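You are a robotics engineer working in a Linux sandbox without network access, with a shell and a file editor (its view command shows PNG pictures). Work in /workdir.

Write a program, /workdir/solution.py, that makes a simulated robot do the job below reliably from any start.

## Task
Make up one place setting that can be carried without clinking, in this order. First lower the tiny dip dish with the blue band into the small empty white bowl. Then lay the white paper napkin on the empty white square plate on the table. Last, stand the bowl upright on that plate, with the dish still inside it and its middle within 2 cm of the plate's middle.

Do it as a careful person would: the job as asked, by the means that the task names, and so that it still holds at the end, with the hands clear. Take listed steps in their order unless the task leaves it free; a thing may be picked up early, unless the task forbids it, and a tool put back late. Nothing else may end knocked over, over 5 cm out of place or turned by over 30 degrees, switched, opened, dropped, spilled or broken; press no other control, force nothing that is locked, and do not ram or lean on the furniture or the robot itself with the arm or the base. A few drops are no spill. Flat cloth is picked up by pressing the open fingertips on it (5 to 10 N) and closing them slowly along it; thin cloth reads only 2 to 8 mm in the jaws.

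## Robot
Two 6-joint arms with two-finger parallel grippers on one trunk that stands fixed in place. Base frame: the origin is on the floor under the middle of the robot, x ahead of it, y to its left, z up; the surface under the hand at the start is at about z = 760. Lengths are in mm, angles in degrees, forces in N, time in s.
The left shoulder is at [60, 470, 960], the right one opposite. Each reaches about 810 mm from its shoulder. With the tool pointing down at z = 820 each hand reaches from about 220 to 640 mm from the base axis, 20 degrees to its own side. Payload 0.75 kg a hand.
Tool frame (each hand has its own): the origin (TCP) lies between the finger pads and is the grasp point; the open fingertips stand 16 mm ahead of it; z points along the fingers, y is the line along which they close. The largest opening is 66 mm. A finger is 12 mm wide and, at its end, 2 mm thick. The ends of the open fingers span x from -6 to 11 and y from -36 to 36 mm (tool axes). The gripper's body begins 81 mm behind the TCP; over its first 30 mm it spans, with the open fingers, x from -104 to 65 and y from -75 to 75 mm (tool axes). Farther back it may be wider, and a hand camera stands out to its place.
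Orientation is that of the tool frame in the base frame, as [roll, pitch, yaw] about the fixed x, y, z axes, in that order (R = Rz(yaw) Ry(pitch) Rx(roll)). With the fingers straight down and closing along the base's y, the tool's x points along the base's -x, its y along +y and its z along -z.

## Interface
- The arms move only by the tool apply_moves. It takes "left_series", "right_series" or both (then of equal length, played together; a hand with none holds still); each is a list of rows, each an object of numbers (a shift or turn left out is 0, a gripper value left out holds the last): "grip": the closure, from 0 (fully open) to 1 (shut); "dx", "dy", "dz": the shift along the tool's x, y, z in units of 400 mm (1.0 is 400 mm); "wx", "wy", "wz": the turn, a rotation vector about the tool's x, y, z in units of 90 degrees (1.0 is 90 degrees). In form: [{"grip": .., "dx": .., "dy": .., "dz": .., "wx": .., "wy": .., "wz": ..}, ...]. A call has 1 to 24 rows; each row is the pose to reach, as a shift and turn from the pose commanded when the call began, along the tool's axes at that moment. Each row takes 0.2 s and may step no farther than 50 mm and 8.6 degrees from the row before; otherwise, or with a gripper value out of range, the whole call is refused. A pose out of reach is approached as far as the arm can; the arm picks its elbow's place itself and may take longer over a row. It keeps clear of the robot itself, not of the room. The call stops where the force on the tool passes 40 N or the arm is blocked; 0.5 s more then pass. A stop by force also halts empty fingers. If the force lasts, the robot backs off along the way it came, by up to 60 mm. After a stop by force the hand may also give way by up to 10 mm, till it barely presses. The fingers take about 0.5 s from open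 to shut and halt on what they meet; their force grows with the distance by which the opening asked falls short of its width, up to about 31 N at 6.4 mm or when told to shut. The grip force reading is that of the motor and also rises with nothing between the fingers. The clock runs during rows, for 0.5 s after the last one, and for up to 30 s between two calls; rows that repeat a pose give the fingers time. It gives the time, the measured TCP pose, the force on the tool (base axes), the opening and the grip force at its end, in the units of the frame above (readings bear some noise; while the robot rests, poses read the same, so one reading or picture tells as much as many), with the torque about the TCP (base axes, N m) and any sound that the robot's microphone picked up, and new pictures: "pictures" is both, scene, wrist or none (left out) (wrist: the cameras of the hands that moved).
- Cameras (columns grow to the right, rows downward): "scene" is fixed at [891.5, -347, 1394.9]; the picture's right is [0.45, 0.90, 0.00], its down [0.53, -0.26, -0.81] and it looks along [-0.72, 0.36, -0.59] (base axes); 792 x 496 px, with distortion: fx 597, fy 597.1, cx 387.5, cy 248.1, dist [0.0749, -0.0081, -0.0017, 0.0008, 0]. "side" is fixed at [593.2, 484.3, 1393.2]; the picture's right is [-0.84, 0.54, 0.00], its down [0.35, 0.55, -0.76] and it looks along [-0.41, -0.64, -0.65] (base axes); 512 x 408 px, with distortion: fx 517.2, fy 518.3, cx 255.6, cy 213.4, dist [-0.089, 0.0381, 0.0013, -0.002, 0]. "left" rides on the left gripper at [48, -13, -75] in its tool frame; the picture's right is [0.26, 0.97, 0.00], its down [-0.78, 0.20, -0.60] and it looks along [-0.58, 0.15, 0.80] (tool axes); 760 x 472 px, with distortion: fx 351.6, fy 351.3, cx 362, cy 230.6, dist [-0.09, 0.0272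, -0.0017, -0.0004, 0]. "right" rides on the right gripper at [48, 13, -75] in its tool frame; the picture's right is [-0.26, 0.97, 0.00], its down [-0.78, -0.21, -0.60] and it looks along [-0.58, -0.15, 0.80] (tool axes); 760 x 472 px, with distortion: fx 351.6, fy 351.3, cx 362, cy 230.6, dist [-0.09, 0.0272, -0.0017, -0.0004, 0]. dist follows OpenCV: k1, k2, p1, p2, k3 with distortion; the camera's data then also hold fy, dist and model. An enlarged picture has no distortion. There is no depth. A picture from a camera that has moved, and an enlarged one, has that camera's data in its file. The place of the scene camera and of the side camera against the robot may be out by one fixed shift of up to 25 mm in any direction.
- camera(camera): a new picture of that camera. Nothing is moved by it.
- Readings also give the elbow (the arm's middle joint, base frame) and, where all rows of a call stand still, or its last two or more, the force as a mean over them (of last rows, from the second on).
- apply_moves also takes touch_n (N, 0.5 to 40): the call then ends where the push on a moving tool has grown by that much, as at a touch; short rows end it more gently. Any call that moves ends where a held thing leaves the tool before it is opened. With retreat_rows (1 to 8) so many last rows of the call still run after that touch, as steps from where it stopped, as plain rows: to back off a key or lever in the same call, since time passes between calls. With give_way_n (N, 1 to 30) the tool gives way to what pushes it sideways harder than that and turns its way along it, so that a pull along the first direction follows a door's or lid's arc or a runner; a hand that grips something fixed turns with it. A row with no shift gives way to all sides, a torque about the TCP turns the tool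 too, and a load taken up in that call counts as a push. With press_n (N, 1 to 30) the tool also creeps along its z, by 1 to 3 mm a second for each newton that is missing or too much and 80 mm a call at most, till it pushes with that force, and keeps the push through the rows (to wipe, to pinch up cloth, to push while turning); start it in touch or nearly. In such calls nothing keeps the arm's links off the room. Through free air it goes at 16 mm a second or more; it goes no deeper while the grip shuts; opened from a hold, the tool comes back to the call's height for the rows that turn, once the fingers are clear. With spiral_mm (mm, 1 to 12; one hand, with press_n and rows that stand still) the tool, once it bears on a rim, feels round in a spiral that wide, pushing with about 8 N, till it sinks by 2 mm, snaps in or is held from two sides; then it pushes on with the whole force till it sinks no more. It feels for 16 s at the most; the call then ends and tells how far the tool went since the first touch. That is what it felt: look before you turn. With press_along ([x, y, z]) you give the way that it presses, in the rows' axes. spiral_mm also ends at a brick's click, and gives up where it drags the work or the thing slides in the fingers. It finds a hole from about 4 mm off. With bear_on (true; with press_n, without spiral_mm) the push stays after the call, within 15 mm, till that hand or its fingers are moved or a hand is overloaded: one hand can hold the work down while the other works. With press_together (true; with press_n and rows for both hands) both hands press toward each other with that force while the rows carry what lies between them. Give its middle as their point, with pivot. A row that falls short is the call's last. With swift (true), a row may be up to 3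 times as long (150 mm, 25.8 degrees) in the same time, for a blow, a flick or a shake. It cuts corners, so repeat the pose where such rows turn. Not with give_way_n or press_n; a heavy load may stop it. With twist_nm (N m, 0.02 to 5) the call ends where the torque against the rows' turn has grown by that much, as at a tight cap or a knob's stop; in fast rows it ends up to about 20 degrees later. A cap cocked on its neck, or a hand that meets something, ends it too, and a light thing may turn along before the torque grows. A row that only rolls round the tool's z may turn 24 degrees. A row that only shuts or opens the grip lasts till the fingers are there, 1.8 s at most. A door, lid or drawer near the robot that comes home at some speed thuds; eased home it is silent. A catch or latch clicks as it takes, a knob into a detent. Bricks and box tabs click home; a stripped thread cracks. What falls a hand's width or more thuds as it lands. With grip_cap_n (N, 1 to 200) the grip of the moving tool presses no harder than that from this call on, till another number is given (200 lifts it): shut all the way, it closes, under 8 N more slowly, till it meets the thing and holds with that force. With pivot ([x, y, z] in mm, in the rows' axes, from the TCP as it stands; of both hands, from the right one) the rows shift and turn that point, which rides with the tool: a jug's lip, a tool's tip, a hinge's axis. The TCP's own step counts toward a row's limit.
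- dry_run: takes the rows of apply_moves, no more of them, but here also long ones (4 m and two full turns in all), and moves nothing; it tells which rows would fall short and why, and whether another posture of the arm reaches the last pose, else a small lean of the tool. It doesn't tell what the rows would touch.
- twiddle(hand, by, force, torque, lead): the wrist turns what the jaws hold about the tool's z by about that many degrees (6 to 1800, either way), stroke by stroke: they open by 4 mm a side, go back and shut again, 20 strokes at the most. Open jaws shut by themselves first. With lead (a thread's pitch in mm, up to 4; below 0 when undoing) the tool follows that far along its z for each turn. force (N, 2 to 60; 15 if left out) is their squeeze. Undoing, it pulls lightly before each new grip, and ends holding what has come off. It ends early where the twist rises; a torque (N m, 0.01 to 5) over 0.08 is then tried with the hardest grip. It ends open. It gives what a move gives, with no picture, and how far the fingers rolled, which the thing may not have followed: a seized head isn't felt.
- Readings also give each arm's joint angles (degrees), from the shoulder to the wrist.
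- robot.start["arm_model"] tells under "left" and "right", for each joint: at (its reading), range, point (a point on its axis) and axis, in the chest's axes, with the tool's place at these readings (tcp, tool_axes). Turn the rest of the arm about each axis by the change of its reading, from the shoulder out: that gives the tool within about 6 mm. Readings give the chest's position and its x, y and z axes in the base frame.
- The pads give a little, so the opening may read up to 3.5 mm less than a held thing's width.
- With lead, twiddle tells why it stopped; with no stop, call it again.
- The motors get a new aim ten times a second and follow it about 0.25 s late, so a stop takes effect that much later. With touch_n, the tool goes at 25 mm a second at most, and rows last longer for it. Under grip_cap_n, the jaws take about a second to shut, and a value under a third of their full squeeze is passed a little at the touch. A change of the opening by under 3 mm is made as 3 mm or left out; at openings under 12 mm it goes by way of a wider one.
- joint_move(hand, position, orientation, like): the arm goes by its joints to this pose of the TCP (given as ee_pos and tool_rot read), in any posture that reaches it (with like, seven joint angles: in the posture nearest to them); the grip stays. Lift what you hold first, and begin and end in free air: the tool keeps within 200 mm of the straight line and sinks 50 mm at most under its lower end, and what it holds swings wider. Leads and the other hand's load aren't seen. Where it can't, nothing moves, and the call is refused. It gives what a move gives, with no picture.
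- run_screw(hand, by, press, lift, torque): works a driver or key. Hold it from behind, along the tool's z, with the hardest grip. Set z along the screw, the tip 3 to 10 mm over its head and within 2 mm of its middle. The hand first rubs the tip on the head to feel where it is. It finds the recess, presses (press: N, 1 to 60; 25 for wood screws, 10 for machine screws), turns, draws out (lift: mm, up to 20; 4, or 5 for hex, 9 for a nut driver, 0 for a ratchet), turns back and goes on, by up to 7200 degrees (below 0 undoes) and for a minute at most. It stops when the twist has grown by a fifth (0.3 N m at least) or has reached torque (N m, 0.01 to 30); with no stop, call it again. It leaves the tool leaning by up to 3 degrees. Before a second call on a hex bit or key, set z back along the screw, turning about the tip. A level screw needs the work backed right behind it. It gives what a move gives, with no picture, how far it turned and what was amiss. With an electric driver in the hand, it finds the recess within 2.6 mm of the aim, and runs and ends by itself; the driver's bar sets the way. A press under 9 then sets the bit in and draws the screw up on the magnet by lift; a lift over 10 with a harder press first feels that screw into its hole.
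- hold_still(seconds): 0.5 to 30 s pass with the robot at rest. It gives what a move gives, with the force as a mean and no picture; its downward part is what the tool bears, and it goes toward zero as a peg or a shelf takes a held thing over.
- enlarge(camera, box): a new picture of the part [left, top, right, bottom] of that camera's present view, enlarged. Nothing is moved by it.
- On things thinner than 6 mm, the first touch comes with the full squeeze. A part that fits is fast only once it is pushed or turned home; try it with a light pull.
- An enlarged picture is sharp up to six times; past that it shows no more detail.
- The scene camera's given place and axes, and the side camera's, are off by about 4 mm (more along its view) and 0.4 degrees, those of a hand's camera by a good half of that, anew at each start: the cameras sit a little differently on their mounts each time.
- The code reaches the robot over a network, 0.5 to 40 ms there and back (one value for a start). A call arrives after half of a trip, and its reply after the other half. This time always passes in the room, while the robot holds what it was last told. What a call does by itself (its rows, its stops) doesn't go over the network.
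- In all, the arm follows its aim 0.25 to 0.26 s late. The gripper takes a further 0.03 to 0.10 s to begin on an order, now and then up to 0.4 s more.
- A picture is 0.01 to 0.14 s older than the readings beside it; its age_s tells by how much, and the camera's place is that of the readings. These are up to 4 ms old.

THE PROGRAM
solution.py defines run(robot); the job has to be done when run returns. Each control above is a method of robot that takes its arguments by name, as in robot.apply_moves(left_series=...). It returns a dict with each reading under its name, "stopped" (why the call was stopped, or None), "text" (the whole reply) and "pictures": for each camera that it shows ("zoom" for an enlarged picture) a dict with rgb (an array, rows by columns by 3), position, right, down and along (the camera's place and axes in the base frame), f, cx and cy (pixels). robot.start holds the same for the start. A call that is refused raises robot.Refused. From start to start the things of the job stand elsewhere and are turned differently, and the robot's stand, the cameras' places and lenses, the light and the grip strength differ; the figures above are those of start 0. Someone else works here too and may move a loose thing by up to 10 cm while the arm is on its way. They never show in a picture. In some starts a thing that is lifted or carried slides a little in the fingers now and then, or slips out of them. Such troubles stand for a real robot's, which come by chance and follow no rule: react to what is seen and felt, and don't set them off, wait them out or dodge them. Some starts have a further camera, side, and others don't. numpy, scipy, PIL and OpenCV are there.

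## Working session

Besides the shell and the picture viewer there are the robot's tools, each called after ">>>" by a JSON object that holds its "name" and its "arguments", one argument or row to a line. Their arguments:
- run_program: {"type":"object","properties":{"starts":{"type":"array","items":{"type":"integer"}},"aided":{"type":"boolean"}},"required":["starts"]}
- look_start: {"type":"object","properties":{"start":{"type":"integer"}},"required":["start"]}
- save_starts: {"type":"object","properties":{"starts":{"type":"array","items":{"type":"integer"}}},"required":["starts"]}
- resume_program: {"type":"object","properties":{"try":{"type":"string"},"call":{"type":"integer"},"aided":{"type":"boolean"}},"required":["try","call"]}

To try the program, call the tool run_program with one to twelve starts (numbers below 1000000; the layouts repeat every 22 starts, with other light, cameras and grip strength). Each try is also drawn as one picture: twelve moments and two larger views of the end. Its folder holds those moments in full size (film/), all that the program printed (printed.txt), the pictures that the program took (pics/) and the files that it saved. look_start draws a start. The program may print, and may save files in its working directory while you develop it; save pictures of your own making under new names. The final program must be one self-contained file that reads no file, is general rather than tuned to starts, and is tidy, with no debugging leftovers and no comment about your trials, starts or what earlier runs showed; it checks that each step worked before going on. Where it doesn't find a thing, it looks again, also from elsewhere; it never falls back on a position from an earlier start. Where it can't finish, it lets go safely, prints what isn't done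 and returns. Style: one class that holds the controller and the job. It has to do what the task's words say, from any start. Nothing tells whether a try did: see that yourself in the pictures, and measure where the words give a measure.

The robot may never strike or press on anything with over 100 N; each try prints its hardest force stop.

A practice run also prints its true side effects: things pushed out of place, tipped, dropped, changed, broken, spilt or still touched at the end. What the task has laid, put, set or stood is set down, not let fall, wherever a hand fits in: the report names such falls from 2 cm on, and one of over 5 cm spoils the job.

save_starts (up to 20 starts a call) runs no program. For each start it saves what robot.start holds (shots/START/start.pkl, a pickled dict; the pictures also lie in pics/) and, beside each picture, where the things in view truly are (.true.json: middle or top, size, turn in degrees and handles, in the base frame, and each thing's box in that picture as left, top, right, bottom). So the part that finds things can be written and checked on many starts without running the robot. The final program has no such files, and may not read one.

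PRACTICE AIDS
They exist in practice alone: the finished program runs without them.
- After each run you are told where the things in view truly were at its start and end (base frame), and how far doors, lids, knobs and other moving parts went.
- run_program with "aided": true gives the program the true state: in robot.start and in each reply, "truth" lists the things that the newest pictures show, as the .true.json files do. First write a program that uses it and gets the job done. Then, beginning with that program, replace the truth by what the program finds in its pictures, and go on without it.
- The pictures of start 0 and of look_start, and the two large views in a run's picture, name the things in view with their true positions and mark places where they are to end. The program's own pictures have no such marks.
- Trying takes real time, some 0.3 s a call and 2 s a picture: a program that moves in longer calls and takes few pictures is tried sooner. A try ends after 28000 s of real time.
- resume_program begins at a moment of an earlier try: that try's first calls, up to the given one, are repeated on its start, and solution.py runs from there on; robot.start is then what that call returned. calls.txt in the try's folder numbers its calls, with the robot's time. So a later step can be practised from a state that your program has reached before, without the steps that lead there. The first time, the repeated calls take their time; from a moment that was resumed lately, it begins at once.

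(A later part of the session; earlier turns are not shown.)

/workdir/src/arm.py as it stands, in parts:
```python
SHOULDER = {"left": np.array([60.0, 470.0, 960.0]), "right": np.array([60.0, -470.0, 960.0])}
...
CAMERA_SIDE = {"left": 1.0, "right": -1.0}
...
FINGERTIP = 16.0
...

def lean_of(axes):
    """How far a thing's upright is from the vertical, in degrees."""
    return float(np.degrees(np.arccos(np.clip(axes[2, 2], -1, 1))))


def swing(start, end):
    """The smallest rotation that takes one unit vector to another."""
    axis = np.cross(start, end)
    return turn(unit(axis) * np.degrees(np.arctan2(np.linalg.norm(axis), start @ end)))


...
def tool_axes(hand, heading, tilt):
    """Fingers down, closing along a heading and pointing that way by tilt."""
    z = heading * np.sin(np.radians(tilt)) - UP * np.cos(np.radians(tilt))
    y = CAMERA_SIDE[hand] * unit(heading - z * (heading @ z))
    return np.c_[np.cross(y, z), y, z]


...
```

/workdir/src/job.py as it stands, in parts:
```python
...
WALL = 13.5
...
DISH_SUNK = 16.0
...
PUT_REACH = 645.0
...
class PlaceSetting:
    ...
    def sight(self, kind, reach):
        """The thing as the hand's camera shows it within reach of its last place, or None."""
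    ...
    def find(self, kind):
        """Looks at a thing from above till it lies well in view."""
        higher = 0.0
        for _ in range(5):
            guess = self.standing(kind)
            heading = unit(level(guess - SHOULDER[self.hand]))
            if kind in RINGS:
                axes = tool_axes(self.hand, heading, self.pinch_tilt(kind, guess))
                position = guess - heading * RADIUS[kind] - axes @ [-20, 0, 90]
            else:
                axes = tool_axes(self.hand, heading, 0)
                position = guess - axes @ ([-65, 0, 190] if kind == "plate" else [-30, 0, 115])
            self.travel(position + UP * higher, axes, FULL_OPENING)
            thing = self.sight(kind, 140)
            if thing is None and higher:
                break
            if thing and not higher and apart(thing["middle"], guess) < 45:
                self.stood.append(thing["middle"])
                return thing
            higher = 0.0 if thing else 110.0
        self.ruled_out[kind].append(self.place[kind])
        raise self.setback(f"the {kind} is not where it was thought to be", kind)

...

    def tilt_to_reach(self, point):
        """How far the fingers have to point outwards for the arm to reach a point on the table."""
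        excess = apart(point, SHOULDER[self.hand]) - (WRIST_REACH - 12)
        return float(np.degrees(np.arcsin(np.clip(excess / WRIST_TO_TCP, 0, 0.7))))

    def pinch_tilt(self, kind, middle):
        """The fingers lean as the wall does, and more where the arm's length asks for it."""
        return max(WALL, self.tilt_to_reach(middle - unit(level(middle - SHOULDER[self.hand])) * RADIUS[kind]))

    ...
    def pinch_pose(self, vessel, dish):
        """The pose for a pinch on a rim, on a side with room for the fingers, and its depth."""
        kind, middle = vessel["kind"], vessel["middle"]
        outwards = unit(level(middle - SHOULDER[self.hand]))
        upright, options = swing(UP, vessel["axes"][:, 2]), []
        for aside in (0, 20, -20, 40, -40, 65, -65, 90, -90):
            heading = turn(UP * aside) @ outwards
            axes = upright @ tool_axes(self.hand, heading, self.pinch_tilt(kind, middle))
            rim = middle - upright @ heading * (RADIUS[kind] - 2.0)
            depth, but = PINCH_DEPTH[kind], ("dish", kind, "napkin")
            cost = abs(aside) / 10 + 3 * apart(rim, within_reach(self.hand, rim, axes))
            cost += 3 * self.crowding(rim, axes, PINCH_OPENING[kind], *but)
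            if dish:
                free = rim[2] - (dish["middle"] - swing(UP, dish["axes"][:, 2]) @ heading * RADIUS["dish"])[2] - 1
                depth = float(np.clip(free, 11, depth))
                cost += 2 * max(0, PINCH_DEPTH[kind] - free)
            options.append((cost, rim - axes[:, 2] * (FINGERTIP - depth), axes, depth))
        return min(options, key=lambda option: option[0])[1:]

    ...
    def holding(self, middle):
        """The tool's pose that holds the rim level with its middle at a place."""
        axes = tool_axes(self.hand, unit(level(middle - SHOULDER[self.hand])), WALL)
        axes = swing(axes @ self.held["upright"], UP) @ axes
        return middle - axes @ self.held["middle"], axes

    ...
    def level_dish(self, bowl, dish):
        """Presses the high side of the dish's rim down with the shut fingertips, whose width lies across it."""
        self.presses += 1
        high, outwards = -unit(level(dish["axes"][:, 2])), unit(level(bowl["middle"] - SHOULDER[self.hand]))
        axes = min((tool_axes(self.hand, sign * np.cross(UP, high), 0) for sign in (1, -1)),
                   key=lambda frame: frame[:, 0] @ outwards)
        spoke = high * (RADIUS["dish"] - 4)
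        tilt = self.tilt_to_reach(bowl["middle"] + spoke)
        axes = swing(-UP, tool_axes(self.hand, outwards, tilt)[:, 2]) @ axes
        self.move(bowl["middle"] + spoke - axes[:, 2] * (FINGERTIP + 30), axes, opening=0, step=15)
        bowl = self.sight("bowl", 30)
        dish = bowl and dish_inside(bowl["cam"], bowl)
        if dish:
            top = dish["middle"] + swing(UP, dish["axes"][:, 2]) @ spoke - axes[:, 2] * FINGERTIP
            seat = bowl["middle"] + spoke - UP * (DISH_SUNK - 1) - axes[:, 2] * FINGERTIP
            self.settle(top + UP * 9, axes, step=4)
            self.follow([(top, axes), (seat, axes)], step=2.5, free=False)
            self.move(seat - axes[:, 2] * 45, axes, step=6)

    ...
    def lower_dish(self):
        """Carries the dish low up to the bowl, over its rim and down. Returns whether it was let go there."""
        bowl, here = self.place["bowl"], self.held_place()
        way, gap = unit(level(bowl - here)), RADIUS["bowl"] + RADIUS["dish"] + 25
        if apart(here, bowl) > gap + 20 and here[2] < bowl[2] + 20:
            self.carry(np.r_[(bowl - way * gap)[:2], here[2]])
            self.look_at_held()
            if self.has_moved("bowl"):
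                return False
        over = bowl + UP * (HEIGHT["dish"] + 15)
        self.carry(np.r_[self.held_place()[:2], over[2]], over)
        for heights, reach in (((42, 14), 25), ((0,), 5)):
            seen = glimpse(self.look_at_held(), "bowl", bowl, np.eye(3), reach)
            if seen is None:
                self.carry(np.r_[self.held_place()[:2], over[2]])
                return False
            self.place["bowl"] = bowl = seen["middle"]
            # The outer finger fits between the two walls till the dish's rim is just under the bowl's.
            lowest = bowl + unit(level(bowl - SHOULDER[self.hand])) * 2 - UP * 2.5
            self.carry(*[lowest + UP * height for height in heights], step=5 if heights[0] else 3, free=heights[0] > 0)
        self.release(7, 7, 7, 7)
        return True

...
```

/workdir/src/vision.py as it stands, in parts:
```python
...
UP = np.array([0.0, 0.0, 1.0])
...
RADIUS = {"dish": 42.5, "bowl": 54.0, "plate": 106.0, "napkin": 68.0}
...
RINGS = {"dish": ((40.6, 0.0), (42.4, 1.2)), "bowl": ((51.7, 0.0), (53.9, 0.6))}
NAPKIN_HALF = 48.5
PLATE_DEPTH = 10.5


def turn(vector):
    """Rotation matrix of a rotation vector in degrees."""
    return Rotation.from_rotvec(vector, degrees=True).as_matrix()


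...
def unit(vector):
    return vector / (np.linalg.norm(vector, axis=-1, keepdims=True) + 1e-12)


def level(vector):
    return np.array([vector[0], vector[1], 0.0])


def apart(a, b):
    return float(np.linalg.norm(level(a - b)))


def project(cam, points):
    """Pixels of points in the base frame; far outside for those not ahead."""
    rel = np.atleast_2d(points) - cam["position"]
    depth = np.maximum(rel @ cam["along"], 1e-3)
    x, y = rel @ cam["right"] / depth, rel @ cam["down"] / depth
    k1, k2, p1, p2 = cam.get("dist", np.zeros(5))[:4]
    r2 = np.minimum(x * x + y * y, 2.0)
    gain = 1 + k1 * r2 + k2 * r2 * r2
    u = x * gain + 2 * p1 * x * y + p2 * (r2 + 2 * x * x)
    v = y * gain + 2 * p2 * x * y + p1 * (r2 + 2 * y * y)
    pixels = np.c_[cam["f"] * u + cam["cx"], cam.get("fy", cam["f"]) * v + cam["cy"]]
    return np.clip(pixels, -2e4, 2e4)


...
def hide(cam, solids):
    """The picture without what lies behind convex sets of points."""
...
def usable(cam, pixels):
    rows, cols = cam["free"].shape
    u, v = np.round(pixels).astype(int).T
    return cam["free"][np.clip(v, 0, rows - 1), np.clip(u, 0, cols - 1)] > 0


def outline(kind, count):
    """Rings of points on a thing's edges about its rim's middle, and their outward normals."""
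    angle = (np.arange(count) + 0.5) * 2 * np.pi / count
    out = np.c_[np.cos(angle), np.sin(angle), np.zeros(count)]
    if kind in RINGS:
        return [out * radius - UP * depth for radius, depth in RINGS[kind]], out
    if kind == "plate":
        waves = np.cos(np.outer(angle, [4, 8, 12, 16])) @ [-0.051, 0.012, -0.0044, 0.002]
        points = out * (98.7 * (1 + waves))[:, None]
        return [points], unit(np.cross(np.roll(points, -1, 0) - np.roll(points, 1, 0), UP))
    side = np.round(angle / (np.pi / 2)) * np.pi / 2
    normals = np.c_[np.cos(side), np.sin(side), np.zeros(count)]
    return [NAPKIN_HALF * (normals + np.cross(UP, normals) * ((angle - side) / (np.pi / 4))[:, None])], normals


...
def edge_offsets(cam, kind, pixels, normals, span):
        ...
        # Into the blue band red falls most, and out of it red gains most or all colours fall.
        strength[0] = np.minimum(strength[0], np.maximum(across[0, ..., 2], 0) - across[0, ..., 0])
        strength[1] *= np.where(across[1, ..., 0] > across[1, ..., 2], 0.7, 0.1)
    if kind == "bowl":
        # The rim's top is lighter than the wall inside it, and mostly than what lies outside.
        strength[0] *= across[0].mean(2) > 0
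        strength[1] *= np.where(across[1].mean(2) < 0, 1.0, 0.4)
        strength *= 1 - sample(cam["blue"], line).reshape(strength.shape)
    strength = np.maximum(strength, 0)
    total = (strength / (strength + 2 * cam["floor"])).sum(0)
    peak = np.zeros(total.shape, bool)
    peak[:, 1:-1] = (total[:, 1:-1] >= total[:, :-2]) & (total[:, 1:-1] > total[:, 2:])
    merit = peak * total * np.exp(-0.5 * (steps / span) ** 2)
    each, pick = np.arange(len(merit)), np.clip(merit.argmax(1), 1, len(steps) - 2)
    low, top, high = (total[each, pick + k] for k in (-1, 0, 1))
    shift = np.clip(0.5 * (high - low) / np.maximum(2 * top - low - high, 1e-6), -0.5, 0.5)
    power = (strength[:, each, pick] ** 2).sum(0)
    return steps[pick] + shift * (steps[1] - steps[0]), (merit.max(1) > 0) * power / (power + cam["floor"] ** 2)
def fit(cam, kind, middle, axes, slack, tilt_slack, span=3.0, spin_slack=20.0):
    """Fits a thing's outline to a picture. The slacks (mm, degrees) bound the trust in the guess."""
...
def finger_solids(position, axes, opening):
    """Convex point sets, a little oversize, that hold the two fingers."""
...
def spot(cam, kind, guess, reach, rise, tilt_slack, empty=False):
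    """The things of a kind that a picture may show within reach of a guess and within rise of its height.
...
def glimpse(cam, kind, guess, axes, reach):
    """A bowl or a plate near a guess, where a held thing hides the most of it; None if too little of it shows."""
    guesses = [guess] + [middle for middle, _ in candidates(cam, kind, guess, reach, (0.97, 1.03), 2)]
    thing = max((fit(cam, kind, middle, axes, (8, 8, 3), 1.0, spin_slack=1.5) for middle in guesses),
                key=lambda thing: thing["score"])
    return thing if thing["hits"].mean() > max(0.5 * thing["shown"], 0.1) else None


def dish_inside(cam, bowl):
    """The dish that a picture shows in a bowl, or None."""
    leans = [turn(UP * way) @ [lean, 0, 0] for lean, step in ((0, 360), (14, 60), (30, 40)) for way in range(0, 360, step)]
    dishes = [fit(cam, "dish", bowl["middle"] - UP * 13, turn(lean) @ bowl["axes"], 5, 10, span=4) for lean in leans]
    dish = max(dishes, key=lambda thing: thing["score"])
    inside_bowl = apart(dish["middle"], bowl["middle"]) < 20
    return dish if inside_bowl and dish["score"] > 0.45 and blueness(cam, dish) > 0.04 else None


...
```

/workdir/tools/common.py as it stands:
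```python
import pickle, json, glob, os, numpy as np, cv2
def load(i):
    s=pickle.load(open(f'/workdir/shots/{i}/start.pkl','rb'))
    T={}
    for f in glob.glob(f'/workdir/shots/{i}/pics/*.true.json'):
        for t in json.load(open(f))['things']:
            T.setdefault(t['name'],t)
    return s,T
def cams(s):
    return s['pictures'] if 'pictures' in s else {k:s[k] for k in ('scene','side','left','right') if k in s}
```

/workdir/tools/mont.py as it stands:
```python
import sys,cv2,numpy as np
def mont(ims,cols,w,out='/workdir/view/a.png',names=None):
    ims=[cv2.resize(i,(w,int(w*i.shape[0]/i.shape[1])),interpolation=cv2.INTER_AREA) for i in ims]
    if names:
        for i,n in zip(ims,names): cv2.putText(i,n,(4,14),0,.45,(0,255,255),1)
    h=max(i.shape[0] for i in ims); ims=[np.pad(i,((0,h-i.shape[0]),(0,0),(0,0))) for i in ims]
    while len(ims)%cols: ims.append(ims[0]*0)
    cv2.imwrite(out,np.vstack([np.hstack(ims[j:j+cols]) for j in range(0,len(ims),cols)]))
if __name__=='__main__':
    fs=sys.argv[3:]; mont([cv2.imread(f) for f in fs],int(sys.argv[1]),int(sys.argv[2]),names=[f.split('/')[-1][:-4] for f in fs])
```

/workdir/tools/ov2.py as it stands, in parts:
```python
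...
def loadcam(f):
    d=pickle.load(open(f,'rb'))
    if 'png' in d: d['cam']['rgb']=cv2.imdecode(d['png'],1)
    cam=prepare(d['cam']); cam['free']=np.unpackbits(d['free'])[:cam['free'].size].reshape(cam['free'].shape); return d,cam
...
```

View /workdir/runs/020_start5/film.png

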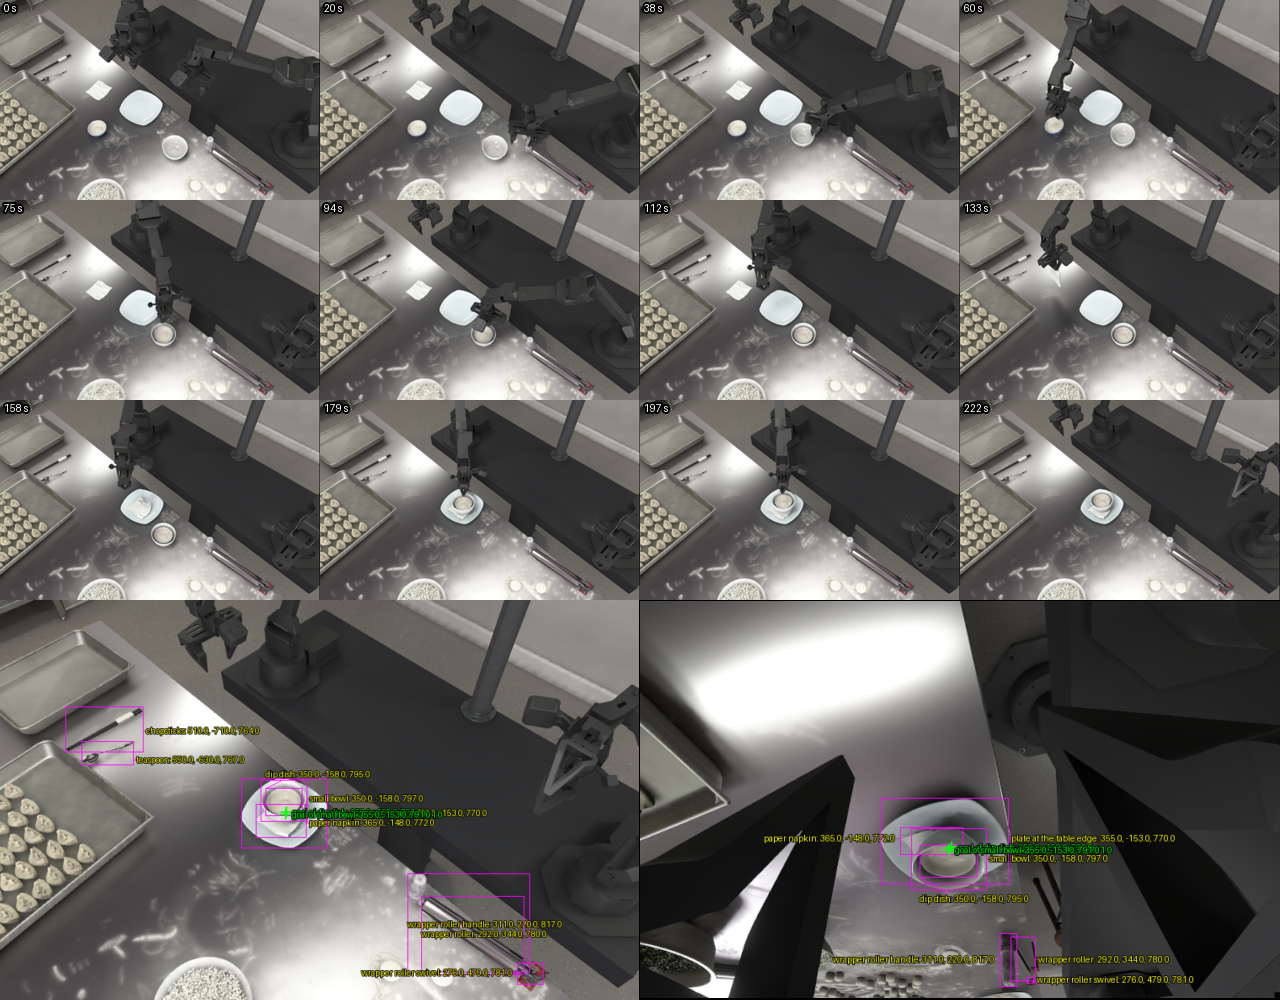

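```bash
cd /workdir && python3 tools/mont.py 2 700 runs/020_start5/{45_r_plate,58_r_plate,09_l_bowl,11_l_bowl}.jpg; cat runs/020_start5/calls.txt | head -30 | cut -c1-200; ls runs/020_start5/film
```

```text
1 0.8 s joint_move
2 5.0 s apply_moves
3 5.8 s joint_move
4 10.5 s apply_moves
5 10.5 s camera
6 10.6 s camera
7 20.2 s apply_moves
8 20.2 s camera
9 22.4 s apply_moves
10 22.4 s camera
11 23.9 s apply_moves
12 25.7 s apply_moves
13 25.7 s camera
14 26.5 s apply_moves
15 28.8 s apply_moves
16 30.5 s apply_moves
17 30.5 s camera
18 32.8 s apply_moves
19 34.9 s apply_moves
20 36.4 s apply_moves
21 37.9 s apply_moves
22 40.0 s apply_moves
23 40.8 s joint_move
24 43.9 s apply_moves
25 47.5 s apply_moves
26 47.5 s camera
27 47.9 s camera
28 48.2 s camera
29 50.7 s apply_moves
30 50.7 s camera
00_0s.png
01_20s.png
02_38s.png
03_60s.png
04_75s.png
05_94s.png
06_112s.png
07_133s.png
08_158s.png
09_179s.png
10_197s.png
11_222s.png
```

View /workdir/view/a.png

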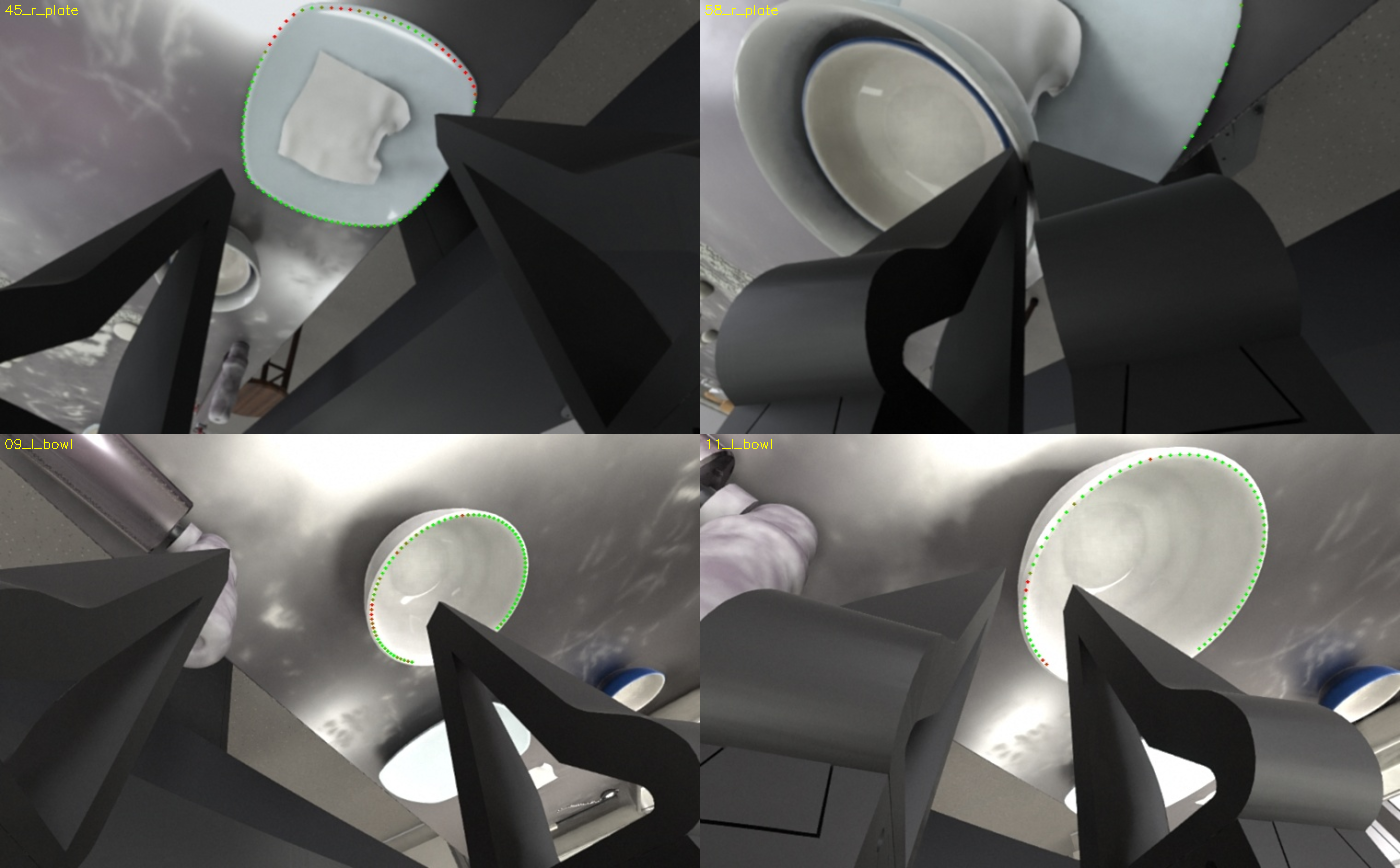

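```bash
cd /workdir && python3 - <<'E'
import json,glob,numpy as np
t=json.load(open(sorted(glob.glob('shots/5/pics/*scene.true.json'))[0]))
for x in (t if isinstance(t,list) else t['things']): print({k:v for k,v in x.items() if k!='box'})
for s in range(22):
    T={}
    for f in glob.glob(f'shots/{s}/pics/*.true.json'):
        t=json.load(open(f))
        for x in (t if isinstance(t,list) else t['things']): T[x['name']]=x
    g=lambda n: np.array(T[n]['centre']).astype(int)[:2].tolist() if n in T else None
    print(s,'bowl',g('small bowl'),'dish',g('dip dish'),'plate',g('plate at the table edge'),'nap',g('paper napkin'),'handle',g('wrapper roller handle'))
E
```

```text
{'name': 'dip dish', 'centre': [589.0, -200.0, 775.0], 'size': [85.0, 83.0, 30.0], 'yaw': -1.0, 'tilt': 0, 'foot_top_z': [760.0, 790.0]}
{'name': 'small bowl', 'centre': [417.0, 119.0, 788.0], 'size': [108.0, 105.0, 57.0], 'yaw': -55.0, 'tilt': 0, 'foot_top_z': [760.0, 817.0]}
{'name': 'paper napkin', 'centre': [440.0, -390.0, 761.0], 'corners': [[495.0, -429.0, 760.0], [477.0, -336.0, 761.0], [379.0, -355.0, 760.0], [399.0, -447.0, 760.0]], 'top_z': 764.0, 'own_corners': [[379.0, -355.0, 760.0], [399.0, -447.0, 760.0], [495.0, -429.0, 760.0], [477.0, -336.0, 761.0]], 'lies_open': 1.0}
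{'name': 'plate at the table edge', 'centre': [363.0, -151.0, 770.0], 'size': [188.0, 188.0, 20.0], 'yaw': -169.0, 'tilt': 0, 'foot_top_z': [760.0, 780.0]}
{'name': 'wrapper roller handle', 'centre': [309.0, 220.0, 817.0], 'handles': [[304.0, 213.0, 822.0]], 'moves': 'turns', 'axis': [-0.99, -0.11, 0.0], 'pivot': [278.0, 464.0, 780.0], 'now': -0.0, 'shut_open': [0.0, 30.0]}
{'name': 'wrapper roller', 'centre': [291.0, 344.0, 780.0], 'moves': 'turns', 'axis': [0.11, -0.99, 0.0], 'pivot': [276.0, 484.0, 780.0], 'now': 0.0, 'shut_open': [0.0, 360.0]}
{'name': 'dough disc', 'centre': [462.0, 278.0, 765.0], 'corners': [[479.0, 266.0, 765.0], [475.0, 296.0, 765.0], [445.0, 292.0, 765.0], [450.0, 261.0, 765.0]], 'top_z': 769.0}
{'name': 'dough disc', 'centre': [397.0, 355.0, 765.0], 'corners': [[417.0, 345.0, 765.0], [403.0, 376.0, 765.0], [378.0, 366.0, 764.0], [387.0, 336.0, 765.0]], 'top_z': 769.0}
0 bowl [364, 113] dish [514, 39] plate [335, -156] nap [390, -340] handle [259, 270]
1 bowl [433, 80] dish [662, -168] plate [420, -200] nap [440, -390] handle [309, 220]
2 bowl [355, 161] dish [556, 144] plate [398, -68] nap [440, -240] handle [308, 370]
3 bowl [281, 63] dish [558, -11] plate [358, -142] nap [390, -340] handle [258, 270]
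4 bowl [254, -224] dish [644, -332] plate [352, -436] nap [390, -640] handle [258, -30]
5 bowl [417, 119] dish [589, -200] plate [363, -151] nap [440, -390] handle [309, 220]
6 bowl [422, 139] dish [568, -110] plate [340, -160] nap [390, -340] handle [259, 270]
7 bowl [390, 131] dish [512, -120] plate [308, -102] nap [390, -340] handle [259, 270]
8 bowl [388, 74] dish [531, 22] plate [345, -145] nap [390, -340] handle [259, 270]
9 bowl [377, 71] dish [555, -80] plate [357, -158] nap [440, -340] handle [309, 270]
10 bowl [311, 124] dish [563, 117] plate [378, -87] nap [440, -290] handle [308, 320]
11 bowl [339, 9] dish [613, -107] plate [407, -203] nap [440, -390] handle [309, 220]
12 bowl [373, 120] dish [614, 108] plate [420, -50] nap [440, -240] handle [308, 370]
13 bowl [449, 17] dish [579, -174] plate [391, -186] nap [390, -440] handle [258, 170]
14 bowl [406, 1] dish [661, -161] plate [415, -214] nap [390, -440] handle [259, 170]
15 bowl [321, 127] dish [533, 49] plate [396, -161] nap [390, -340] handle [258, 270]
16 bowl [445, 108] dish [601, 98] plate [386, -115] nap [440, -290] handle None
17 bowl [499, 101] dish [554, -151] plate [311, -145] nap [390, -340] handle [258, 270]
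18 bowl [269, 39] dish [525, 28] plate [318, -164] nap [390, -340] handle [259, 270]
19 bowl [289, 0] dish [557, 16] plate [336, -177] nap [390, -340] handle None
20 bowl [354, 78] dish [588, -32] plate [324, -152] nap [390, -340] handle [259, 270]
21 bowl [365, 126] dish [601, -54] plate [337, -155] nap [390, -340] handle [259, 270]
```

```bash
cd /workdir && cat tools/ov2.py | head -40; for d in runs/017* runs/018* runs/019* runs/020*; do grep -h '_[lr]_plate' $d/log.txt | python3 -c "
import sys,re,numpy as np
o=[]
for l in sys.stdin:
    m=re.search(r'b(\S+) s(\S+) v(\S+) \[(.*?)\] lean (\S+) T:plate \[(.*?)\]',l)
    if m:
        e=np.array(m[4].split(),float)-np.array(m[6].split(),float)-[0,0,10]
        o.append('%s(%.0f,%.0f,%.0f|%s)'%('G' if m[1]=='0.00' else '',*e,m[5] if m[1]!='0.00' else m[2]+'/'+m[3]))
print('$d'[5:],*o)
"; done; python3 -c "
import pickle
s=pickle.load(open('shots/0/start.pkl','rb')); print(s['arm_model']['left']['range'])"
```

```text
import pickle,sys,numpy as np,cv2
sys.path.insert(0,'/workdir/tools'); from mont import mont
exec(open('/workdir/src/vision.py').read()); exec(open('/workdir/src/arm.py').read())
np.set_printoptions(precision=1,suppress=True,linewidth=200)
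def loadcam(f):
    d=pickle.load(open(f,'rb'))
    if 'png' in d: d['cam']['rgb']=cv2.imdecode(d['png'],1)
    cam=prepare(d['cam']); cam['free']=np.unpackbits(d['free'])[:cam['free'].size].reshape(cam['free'].shape); return d,cam
def over(cam,f,z=3,m=15):
    lo=np.maximum(f['pixels'].min(0)-m,0).astype(int); hi=np.minimum(f['pixels'].max(0)+m,cam['rgb'].shape[1::-1]).astype(int)
    im=cv2.resize(cam['rgb'][lo[1]:hi[1],lo[0]:hi[0],::-1],None,fx=z,fy=z,interpolation=cv2.INTER_CUBIC)
    for p,h,u in zip(f['pixels'],f['hits'],usable(cam,f['pixels'])):
        if u: cv2.circle(im,tuple(((p-lo+.5)*z*8).astype(int)),10,(0,int(255*h),int(255*(1-h))),-1,cv2.LINE_AA,3)
    return im
if __name__=='__main__':
    ims=[]
    for f in sys.argv[1:]:
        d,cam=loadcam(f); ims.append(over(cam,d['things'][0]))
    mont(ims,2,780)
017_start0 (15,-16,-9|4.4) (5,-4,-2|0.2) (4,-4,-2|0.3) G(-6,4,-6|0.24/0.11) (1,-6,-2|0.9)
017_start14 (3,-0,2|0.6) (2,0,2|0.1) (2,0,2|0.0) G(0,-4,2|0.20/0.09) (-2,5,4|1.5)
018_start11
018_start14
018_start2
018_start20
018_start3
018_start4
018_start8
018_start9
019_start10
019_start14
019_start2
019_start20
019_start3
019_start9
020_start1 (-5,1,-2|0.4) (-4,0,-2|0.3) (-4,2,-2|0.4) G(-1,6,-0|0.28/0.14) (-3,7,-0|1.6)
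020_start17 (-2,-10,2|0.7) (0,-8,2|0.2) (0,-9,2|0.4) G(2,-9,-3|0.23/0.10) (-6,-4,5|2.7)
020_start4 (6,-6,-1|1.3) (4,-1,1|0.4) (3,-1,0|0.1) G(2,-3,-4|0.22/0.10) (8,-6,-1|1.7)
020_start5 (6,10,1|1.4) (2,5,4|2.1) (-1,14,3|0.5) G(-4,2,-1|0.22/0.10) (-1,1,2|1.3) G(-2,3,6|0.20/0.10) (-4,2,2|1.5)
[[-175.0, 175.0], [-104.0, 70.0], [0.0, 0.0], [2.0, 178.0], [-175.0, 175.0], [-105.0, 126.0], [-175.0, 175.0]]
```

```bash
cd /workdir && cat > /tmp/vis.py <<'E'
exec(open('/workdir/tools/ov2.py').read().split("if __name__")[0])
d,cam0=loadcam('/workdir/runs/020_start5/45_r_plate.pkl')
p0,a0=d['pose']
def cam_at(p,a):
    R=a@a0.T; c=dict(cam0)
    for k in('right','down','along'): c[k]=R@cam0[k]
    c['position']=p+R@(cam0['position']-p0)
    free=np.zeros(cam0['free'].shape,np.uint8); free[3:-3,3:-3]=1; c['free']=free
    return hide(c,finger_solids(p,a,66))
mid=np.array([360,-150,780.]); h=np.array([1.,0,0])
res=[]
for tilt in (0,13.5):
  a=tool_axes('right',h,tilt)
  for z in (110,130,150,170,190):
    best=[]
    for x in range(-90,1,10):
      for back in range(-30,71,10):
        c=cam_at(mid-h*back-a@[x,0,z],a); v=[];f=[]
        for yaw in (0,30,60):
            ring=outline('plate',96)[0][0]@turn(UP*yaw).T
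            v.append(usable(c,project(c,mid+ring)).mean()); f.append(np.mean([usable(c,project(c,mid+ring*s-UP*10)).mean() for s in(.3,.5,.7)]))
        best.append((round(np.mean(v),2),round(np.mean(f),2),x,back))
    print(tilt,z,sorted(best,key=lambda b:-b[0]-b[1])[:4])
E
python3 /tmp/vis.py
```

```text
0 110 [(np.float64(0.73), np.float64(0.97), -60, 20), (np.float64(0.82), np.float64(0.87), -60, 50), (np.float64(0.81), np.float64(0.88), -50, 50), (np.float64(0.72), np.float64(0.96), -70, 20)]
0 130 [(np.float64(0.78), np.float64(0.97), -60, 30), (np.float64(0.84), np.float64(0.91), -60, 50), (np.float64(0.8), np.float64(0.95), -50, 40), (np.float64(0.84), np.float64(0.91), -50, 50)]
0 150 [(np.float64(0.84), np.float64(0.97), -60, 40), (np.float64(0.84), np.float64(0.97), -50, 40), (np.float64(0.85), np.float64(0.96), -50, 50), (np.float64(0.86), np.float64(0.94), -60, 50)]
0 170 [(np.float64(0.88), np.float64(0.99), -60, 40), (np.float64(0.87), np.float64(0.99), -50, 40), (np.float64(0.87), np.float64(0.98), -80, 40), (np.float64(0.87), np.float64(0.98), -70, 40)]
0 190 [(np.float64(0.91), np.float64(1.0), -60, 40), (np.float64(0.9), np.float64(1.0), -70, 40), (np.float64(0.89), np.float64(1.0), -80, 40), (np.float64(0.89), np.float64(1.0), -60, 30)]
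13.5 110 [(np.float64(0.85), np.float64(0.92), -60, 50), (np.float64(0.86), np.float64(0.91), -50, 60), (np.float64(0.83), np.float64(0.93), -50, 50), (np.float64(0.83), np.float64(0.92), -90, 50)]
13.5 130 [(np.float64(0.88), np.float64(0.97), -60, 50), (np.float64(0.87), np.float64(0.97), -50, 50), (np.float64(0.86), np.float64(0.96), -80, 50), (np.float64(0.86), np.float64(0.96), -70, 50)]
13.5 150 [(np.float64(0.89), np.float64(0.99), -60, 50), (np.float64(0.88), np.float64(1.0), -50, 50), (np.float64(0.89), np.float64(0.98), -70, 50), (np.float64(0.86), np.float64(1.0), -90, 40)]
13.5 170 [(np.float64(0.91), np.float64(1.0), -60, 40), (np.float64(0.91), np.float64(1.0), -60, 50), (np.float64(0.9), np.float64(1.0), -80, 50), (np.float64(0.9), np.float64(1.0), -70, 50)]
13.5 190 [(np.float64(0.97), np.float64(1.0), -60, 40), (np.float64(0.95), np.float64(1.0), -70, 40), (np.float64(0.95), np.float64(1.0), -60, 30), (np.float64(0.94), np.float64(1.0), -70, 30)]
```

```bash
cd /workdir && tools/lg runs/020_start4/log.txt | tail -22 | grep -v 'scene_\|side_' | cut -c1-150; cat > /tmp/di.py <<'E'
exec(open('/workdir/tools/ov2.py').read().split("if __name__")[0])
import glob,re
for f in sorted(glob.glob('/workdir/runs/0[12][0789]*/*_[lr]_dish.pkl')):
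    n=int(f.split('/')[-1][:2]); g=glob.glob(f.rsplit('/',1)[0]+'/%02d_[lr]_bowl.pkl'%(n-1))
    if not g or not f.split('/')[-2][:3] in('017','018','019','020'): continue
    db=pickle.load(open(g[0],'rb'))
    if 'b' not in db['things'][0]: continue
    d,cam=loadcam(f); T=d['truth']
    if 'dip dish' not in T: continue
    if apart(np.array(T['dip dish']['centre']),np.array(T['small bowl']['centre']))>20: continue
    bowl=db['things'][0]; 
    # bowl in the corrected frame
    R=np.c_[cam['right'],cam['down'],cam['along']]@np.c_[db['cam']['right'],db['cam']['down'],db['cam']['along']].T
    bowl=dict(bowl,middle=cam['position']+R@(bowl['middle']-db['cam']['position']),axes=R@bowl['axes'])
    leans = [turn(UP * way) @ [lean, 0, 0] for lean, step in ((0, 360), (14, 60), (30, 40)) for way in range(0, 360, step)]
    ds=[fit(cam, "dish", bowl["middle"] - UP * 13, turn(lean) @ bowl["axes"], 5, 10, span=4) for lean in leans]
    ds.sort(key=lambda t:-t['score']); seen=[]
    for t in ds:
        k=(round(lean_of(t['axes'])/3),)
        if k not in [s[0] for s in seen] and t['score']>ds[0]['score']-.2: seen.append((k,t))
    print(f[14:-9],'T',T['dip dish']['tilt'],T['dip dish']['centre'][2]-T['small bowl']['centre'][2],' '.join('[%.2f/%.2f l%.0f o%.0f z%.0f]'%(t['score'],t['shown'],lean_of(t['axes']),apart(t['middle'],bowl['middle']),t['middle'][2]-bowl['middle'][2]) for _,t in seen[:3]))
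E
python3 /tmp/di.py
```

```text
 44_r_bowl b0.85 s0.85 v0.72 [260.5 -216.7 817.3] lean 0.6 T:bowl [256 -218 788] tilt 0
 45_r_bowl b0.00 s0.71 v0.67 [260.4 -216.7 817.8] lean 0.3 T:bowl [256 -218 788] tilt 0
 rim_in_fingers [0.4 11.6] w 21.1
 46_r_bowl b0.00 s0.83 v0.54 [263. -220.3 854.3] lean 2.0 T:bowl [260 -218 821] tilt 2
 rim_in_fingers [0.5 17.7] w 4.0
 held [4.1 -50.4 11.7] [1.9 -25.9 -96.6] gf 27.5
[80 t116] right lower_bowl 
 48_r_bowl b0.00 s0.60 v0.53 [348.5 -444.1 859.1] lean 3.5 T:bowl [351 -439 821] tilt 1
 rim_in_fingers [0.5 24.6] w 4.0
 held [5.4 -50.2 8. ] [4.3 -31.8 -94.7] gf 27.2
 50_r_plate b0.00 s0.22 v0.10 [346.6 -444.8 776.2] lean 0.0 T:plate [345 -442 770] tilt 0
 touch_down 7.867895129840804 w 4.0
[87 t124] right release 
[89 t128] right stand_bowl 
 52_r_plate b0.85 s0.85 v0.79 [352.8 -448.2 779. ] lean 1.7 T:plate [345 -442 770] tilt 0
 53_r_bowl b0.69 s0.69 v1.00 [356. -440.5 823.9] lean 0.6 T:bowl [351 -439 797] tilt 0
 54_r_dish b0.00 s0.96 v1.00 [354.8 -447.7 809.7] lean 51.3 T:dish [351 -439 795] tilt 0
END [True, True, True] 133.3 real 290
FINAL T:dish [351 -439 795] tilt 0 T:bowl [351 -439 797] tilt 0 T:plate [345 -442 770] tilt 0 T:[352 -440 771] top 783.0 open 0.84
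017_start0/27_l T 4 -1.0 [0.87/1.00 l2 o2 z-13] [0.85/1.00 l5 o2 z-12]
017_start0/42_r T 4 -1.0 [0.80/0.92 l5 o2 z-12]
017_start0/54_r T 0 -2.0 [0.96/1.00 l44 o6 z-14] [0.95/1.00 l2 o2 z-12] [0.94/1.00 l1 o2 z-12]
017_start14/26_l T 18 1.0 [0.90/0.92 l18 o1 z-11]
017_start14/41_r T 18 1.0 [0.91/1.00 l18 o2 z-11]
017_start14/53_r T 28 3.0 [0.93/1.00 l27 o2 z-10] [0.80/1.00 l62 o8 z-13]
020_start1/30_l T 16 1.0 [0.89/0.85 l17 o1 z-11] [0.72/0.85 l15 o1 z-12]
020_start1/32_l T 16 1.0 [0.57/0.30 l22 o4 z-13] [0.52/0.29 l16 o2 z-13] [0.50/0.36 l6 o3 z-11]
020_start1/34_l T 6 -1.0 [0.93/1.00 l5 o1 z-14] [0.80/1.00 l4 o1 z-15]
020_start1/49_r T 6 -1.0 [0.91/0.93 l7 o0 z-13]
020_start1/61_r T 1 -2.0 [0.96/1.00 l2 o2 z-12] [0.96/1.00 l47 o6 z-14]
020_start17/30_l T 0 -2.0 [0.90/0.97 l2 o1 z-16] [0.87/0.97 l1 o2 z-16]
020_start17/45_r T 0 -2.0 [0.92/1.00 l1 o1 z-14] [0.85/1.00 l3 o2 z-14]
020_start17/57_r T 0 -2.0 [0.94/1.00 l2 o2 z-12]
020_start4/27_r T 3 -1.0 [0.84/1.00 l2 o2 z-13] [0.81/1.00 l1 o2 z-14]
020_start4/42_r T 3 -1.0 [0.83/0.97 l3 o2 z-13] [0.82/0.96 l1 o2 z-13]
020_start4/54_r T 0 -2.0 [0.92/1.00 l51 o8 z-13] [0.91/1.00 l1 o2 z-11] [0.90/1.00 l2 o2 z-11]
020_start5/30_l T 14 1.0 [0.84/0.85 l12 o1 z-12] [0.79/0.85 l14 o1 z-12]
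020_start5/32_l T 14 1.0 [0.71/0.36 l21 o4 z-15] [0.66/0.34 l18 o4 z-13] [0.61/0.34 l15 o3 z-10]
020_start5/34_l T 3 -1.0 [0.86/0.94 l3 o0 z-15]
020_start5/50_r T 3 -1.0 [0.84/0.83 l3 o2 z-12]
020_start5/65_r T 0 -2.0 [0.82/0.98 l3 o2 z-12] [0.80/0.99 l1 o2 z-13]
020_start5/77_r T 0 -2.0 [0.91/1.00 l0 o3 z-10] [0.90/1.00 l3 o3 z-9] [0.89/1.00 l47 o8 z-12]
```

```bash
cd /workdir && cp src/job.py src/job_v2.py && cp src/vision.py src/vision_v2.py && python3 - <<'E'
import re
def sub(f,a,b):
    s=open(f).read(); assert s.count(a)==1,(a,s.count(a)); open(f,'w').write(s.replace(a,b))
V='src/vision.py'; J='src/job.py'
sub(V,'''    dish = max(dishes, key=lambda thing: thing["score"])
    inside_bowl''','''    # A circle looks alike in two poses; the more level one is meant.
    dish = max(dishes, key=lambda thing: thing["score"] - lean_of(thing["axes"]) / 400)
    inside_bowl''')
sub('src/arm.py','''def lean_of(axes):
    """How far a thing's upright is from the vertical, in degrees."""
    return float(np.degrees(np.arccos(np.clip(axes[2, 2], -1, 1))))


''','')
sub(V,'''def project(cam, points):''','''def lean_of(axes):
    """How far a thing's upright is from the vertical, in degrees."""
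    return float(np.degrees(np.arccos(np.clip(axes[2, 2], -1, 1))))


def project(cam, points):''')
sub(V,'''    strength = np.maximum(strength, 0)
    total''','''    if kind == "plate":
        strength[0] *= np.where(across[0].mean(2) < 0, 1.0, POL)
    strength = np.maximum(strength, 0)
    total''')
sub(V,'PLATE_DEPTH = 10.5\n','PLATE_DEPTH = 10.5\nPOL = 0.3\n')
E
cat > /tmp/pl.py <<'E'
exec(open('/workdir/tools/ov2.py').read().split("if __name__")[0])
import glob,re
for f in sorted(glob.glob('/workdir/runs/0[12]*/*_[lr]_plate.pkl')):
    try: d,cam=loadcam(f)
    except Exception as e: continue
    t0=d['things'][0]
    if 'b' not in t0 or 'plate at the table edge' not in d['truth']: continue
    T=np.array(d['truth']['plate at the table edge']['centre'])+[0,0,10]; o=[]
    for POL in (1,.3,.1):
        cam.pop('edges',None)
        t=spot(cam,'plate',np.r_[t0['middle'][:2],780],140,13,3.0)[0]
        fix=swing(t['axes'][:,2],UP); p=d['pose'][0]; e=p+fix@(t['middle']-p)-T
        o.append('b%.2f (%.0f,%.0f,%.0f)'%(t['belief'],*e))
    print(f[14:-12],*o)
E
python3 /tmp/pl.py
```

```text
017_start0/28 b0.93 (4,-6,-4) b0.93 (4,-6,-4) b0.93 (4,-6,-4)
017_start0/36 b0.92 (4,-4,-1) b0.89 (4,-4,-2) b0.87 (4,-3,-1)
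017_start0/37 b0.93 (4,-3,-2) b0.90 (4,-3,-2) b0.87 (4,-4,-2)
017_start0/52 b0.91 (3,-4,-2) b0.89 (3,-4,-2) b0.88 (3,-4,-2)
017_start14/27 b0.89 (1,-0,2) b0.89 (1,-0,2) b0.89 (1,-0,2)
017_start14/35 b0.85 (1,1,2) b0.83 (1,1,2) b0.82 (1,1,3)
017_start14/36 b0.84 (2,1,2) b0.83 (1,1,2) b0.82 (1,1,2)
017_start14/51 b0.78 (1,1,3) b0.77 (0,2,3) b0.71 (-0,1,3)
020_start1/35 b0.86 (-4,1,-3) b0.86 (-4,1,-3) b0.86 (-3,1,-3)
020_start1/43 b0.84 (-3,0,-3) b0.83 (-3,1,-2) b0.82 (-3,1,-2)
020_start1/44 b0.83 (-5,2,-2) b0.83 (-5,2,-2) b0.83 (-5,2,-2)
020_start1/59 b0.82 (-5,2,-2) b0.82 (-4,3,-1) b0.80 (-5,3,-1)
020_start17/31 b0.92 (-0,-8,2) b0.92 (-0,-8,2) b0.92 (-0,-8,2)
020_start17/39 b0.90 (-0,-8,3) b0.90 (0,-8,2) b0.90 (-0,-8,3)
020_start17/40 b0.87 (2,-9,1) b0.86 (-0,-8,2) b0.86 (-0,-8,2)
020_start17/55 b0.76 (-1,-14,-2) b0.85 (1,-8,3) b0.84 (1,-8,3)
020_start4/28 b0.90 (4,-2,0) b0.88 (4,-2,0) b0.83 (4,-2,0)
020_start4/36 b0.86 (3,-1,1) b0.84 (3,-1,1) b0.79 (2,0,1)
020_start4/37 b0.86 (3,-1,0) b0.84 (3,-1,0) b0.79 (3,-0,0)
020_start4/52 b0.86 (4,-2,1) b0.84 (4,-2,1) b0.78 (4,-1,1)
020_start5/35 b0.89 (3,7,1) b0.89 (3,7,1) b0.88 (3,7,1)
020_start5/44 b0.88 (1,2,4) b0.86 (1,2,5) b0.85 (1,2,5)
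020_start5/45 b0.87 (-0,4,2) b0.85 (-1,4,2) b0.84 (-1,5,2)
020_start5/60 b0.85 (2,3,5) b0.81 (2,3,4) b0.79 (2,3,4)
020_start5/75 b0.85 (1,3,4) b0.83 (1,3,4) b0.81 (1,3,4)
```

```bash
cd /workdir && diff src/vision_v2.py src/vision.py; diff src/job_v2.py src/job.py; grep -n lean_of src/arm.py; cat tools/t_survey.py | head -40
```

```text
14a15
> POL = 0.3
37a39,43
> def lean_of(axes):
>     """How far a thing's upright is from the vertical, in degrees."""
>     return float(np.degrees(np.arccos(np.clip(axes[2, 2], -1, 1))))
> 
> 
206a213,214
>     if kind == "plate":
>         strength[0] *= np.where(across[0].mean(2) < 0, 1.0, POL)
344c352,353
<     dish = max(dishes, key=lambda thing: thing["score"])
---
>     # A circle looks alike in two poses; the more level one is meant.
>     dish = max(dishes, key=lambda thing: thing["score"] - lean_of(thing["axes"]) / 400)
import sys,pickle,time; sys.path.insert(0,'/workdir/tools')
from common import load
for f in('vision','arm','job'): exec(open(f'/workdir/src/{f}.py').read())
from multiprocessing import Pool
cv2.setNumThreads(1)
NM={'dish':'dip dish','bowl':'small bowl','plate':'plate at the table edge','napkin':'paper napkin'}
class R: pass
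def one(i):
    s,T=load(i); r=R(); r.start=s; p=PlaceSetting(r); out=[]
    for names in(('scene',),('scene','side')):
        cams=[prepare(s['pictures'][n]) for n in names if n in s['pictures']]
        for k in NM:
            pl=p.likeliest(cams,k); t=T.get(NM[k])
            if pl is None: out.append((i,len(names),k,'none',t is not None))
            elif t is None: out.append((i,len(names),k,'untrue',pl[:2].astype(int).tolist()))
            elif apart(pl,np.array(t['centre']))>45: out.append((i,len(names),k,'off',pl[:2].astype(int).tolist(),t['centre'][:2]))
    return out
if __name__=='__main__':
    with Pool(2) as p:
        for o in p.map(one,range(40)):
            if o: print(o)
```

```bash
cd /workdir && cat > tools/ed.py <<'E'
V='/workdir/src/vision.py'; J='/workdir/src/job.py'; A='/workdir/src/arm.py'; D='/workdir/src/dev.py'
def sub(f,a,b):
    s=open(f).read(); assert s.count(a)==1,(a,s.count(a)); open(f,'w').write(s.replace(a,b))
E
python3 - <<'E'
exec(open('/workdir/tools/ed.py').read())
sub(V,'POL = 0.3\n','')
sub(V,'''        strength[0] *= np.where(across[0].mean(2) < 0, 1.0, POL)''','''        # An edge that is lighter outside is more often that of a gleam on the rim.
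        strength[0] *= np.where(across[0].mean(2) < 0, 1.0, 0.35)''')
sub(V,'max(0.5 * thing["shown"], 0.1)','max(0.5 * thing["shown"], 0.07 if kind == "plate" else 0.1)')
sub(J,'''            heading = unit(level(guess - SHOULDER[self.hand]))
            if kind in RINGS:
                axes = tool_axes(self.hand, heading, self.pinch_tilt(kind, guess))
                position = guess - heading * RADIUS[kind] - axes @ [-20, 0, 90]
            else:
                axes = tool_axes(self.hand, heading, 0)
                position = guess - axes @ ([-65, 0, 190] if kind == "plate" else [-30, 0, 115])
            self.travel''','''            heading = self.heading_at(guess)
            if kind in RINGS:
                axes = tool_axes(self.hand, heading, self.pinch_tilt(kind, guess))
                position = guess - heading * RADIUS[kind] - axes @ [-20, 0, 90]
            elif kind == "plate":
                axes = tool_axes(self.hand, heading, WALL)
                position = guess - heading * RADIUS["bowl"] - axes @ [-50, 0, 140]
            else:
                axes = tool_axes(self.hand, heading, 0)
                position = guess - axes @ [-30, 0, 115]
            self.travel''')
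sub(J,'''    def tilt_to_reach(self, point):''','''    def heading_at(self, point):
        """The way that the hand faces at a point.

        Where the arm has length to spare that is straight ahead, which keeps the hand's back off the things beside it.
        """
        outwards = unit(level(point - SHOULDER[self.hand]))
        spare = np.clip((PUT_REACH - apart(point, SHOULDER[self.hand])) / 2, 0, 55)
        return turn(UP * np.clip(-np.degrees(np.arctan2(outwards[1], outwards[0])), -spare, spare)) @ outwards

    def tilt_to_reach(self, point):''')
sub(J,'''        outwards = unit(level(middle - SHOULDER[self.hand]))
        upright, options = swing(UP, vessel["axes"][:, 2]), []
        for aside in (0, 20, -20, 40, -40, 65, -65, 90, -90):
            heading = turn(UP * aside) @ outwards''','''        upright, options = swing(UP, vessel["axes"][:, 2]), []
        for aside in (0, 20, -20, 40, -40, 65, -65, 90):
            heading = turn(UP * CAMERA_SIDE[self.hand] * aside) @ self.heading_at(middle)''')
sub(J,'''        axes = tool_axes(self.hand, unit(level(middle - SHOULDER[self.hand])), WALL)
        axes = swing''','''        axes = tool_axes(self.hand, self.heading_at(middle), WALL)
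        axes = swing''')
sub(J,'''bowl + unit(level(bowl - SHOULDER[self.hand])) * 2 - UP * 2.5''','''bowl + self.heading_at(bowl) * 2 - UP * 2.5''')
sub(J,'''        bowl = self.sight("bowl", 30)
        dish = bowl and dish_inside(bowl["cam"], bowl)
        if dish:
            top = dish["middle"] + swing(UP, dish["axes"][:, 2]) @ spoke - axes[:, 2] * FINGERTIP
            seat = bowl["middle"] + spoke - UP * (DISH_SUNK - 1) - axes[:, 2] * FINGERTIP
''','''        closer = self.sight("bowl", 30)
        if closer:
            middle = closer["middle"] - axes[:, 2] * FINGERTIP
            top = middle + dish["middle"] - bowl["middle"] + swing(UP, dish["axes"][:, 2]) @ spoke
            seat = middle + spoke - UP * (DISH_SUNK - 1)
''')
E
tools/mk; (python3 tools/t_survey.py > /tmp/survey.txt 2>&1 &) 
```

```text
(no output)
```

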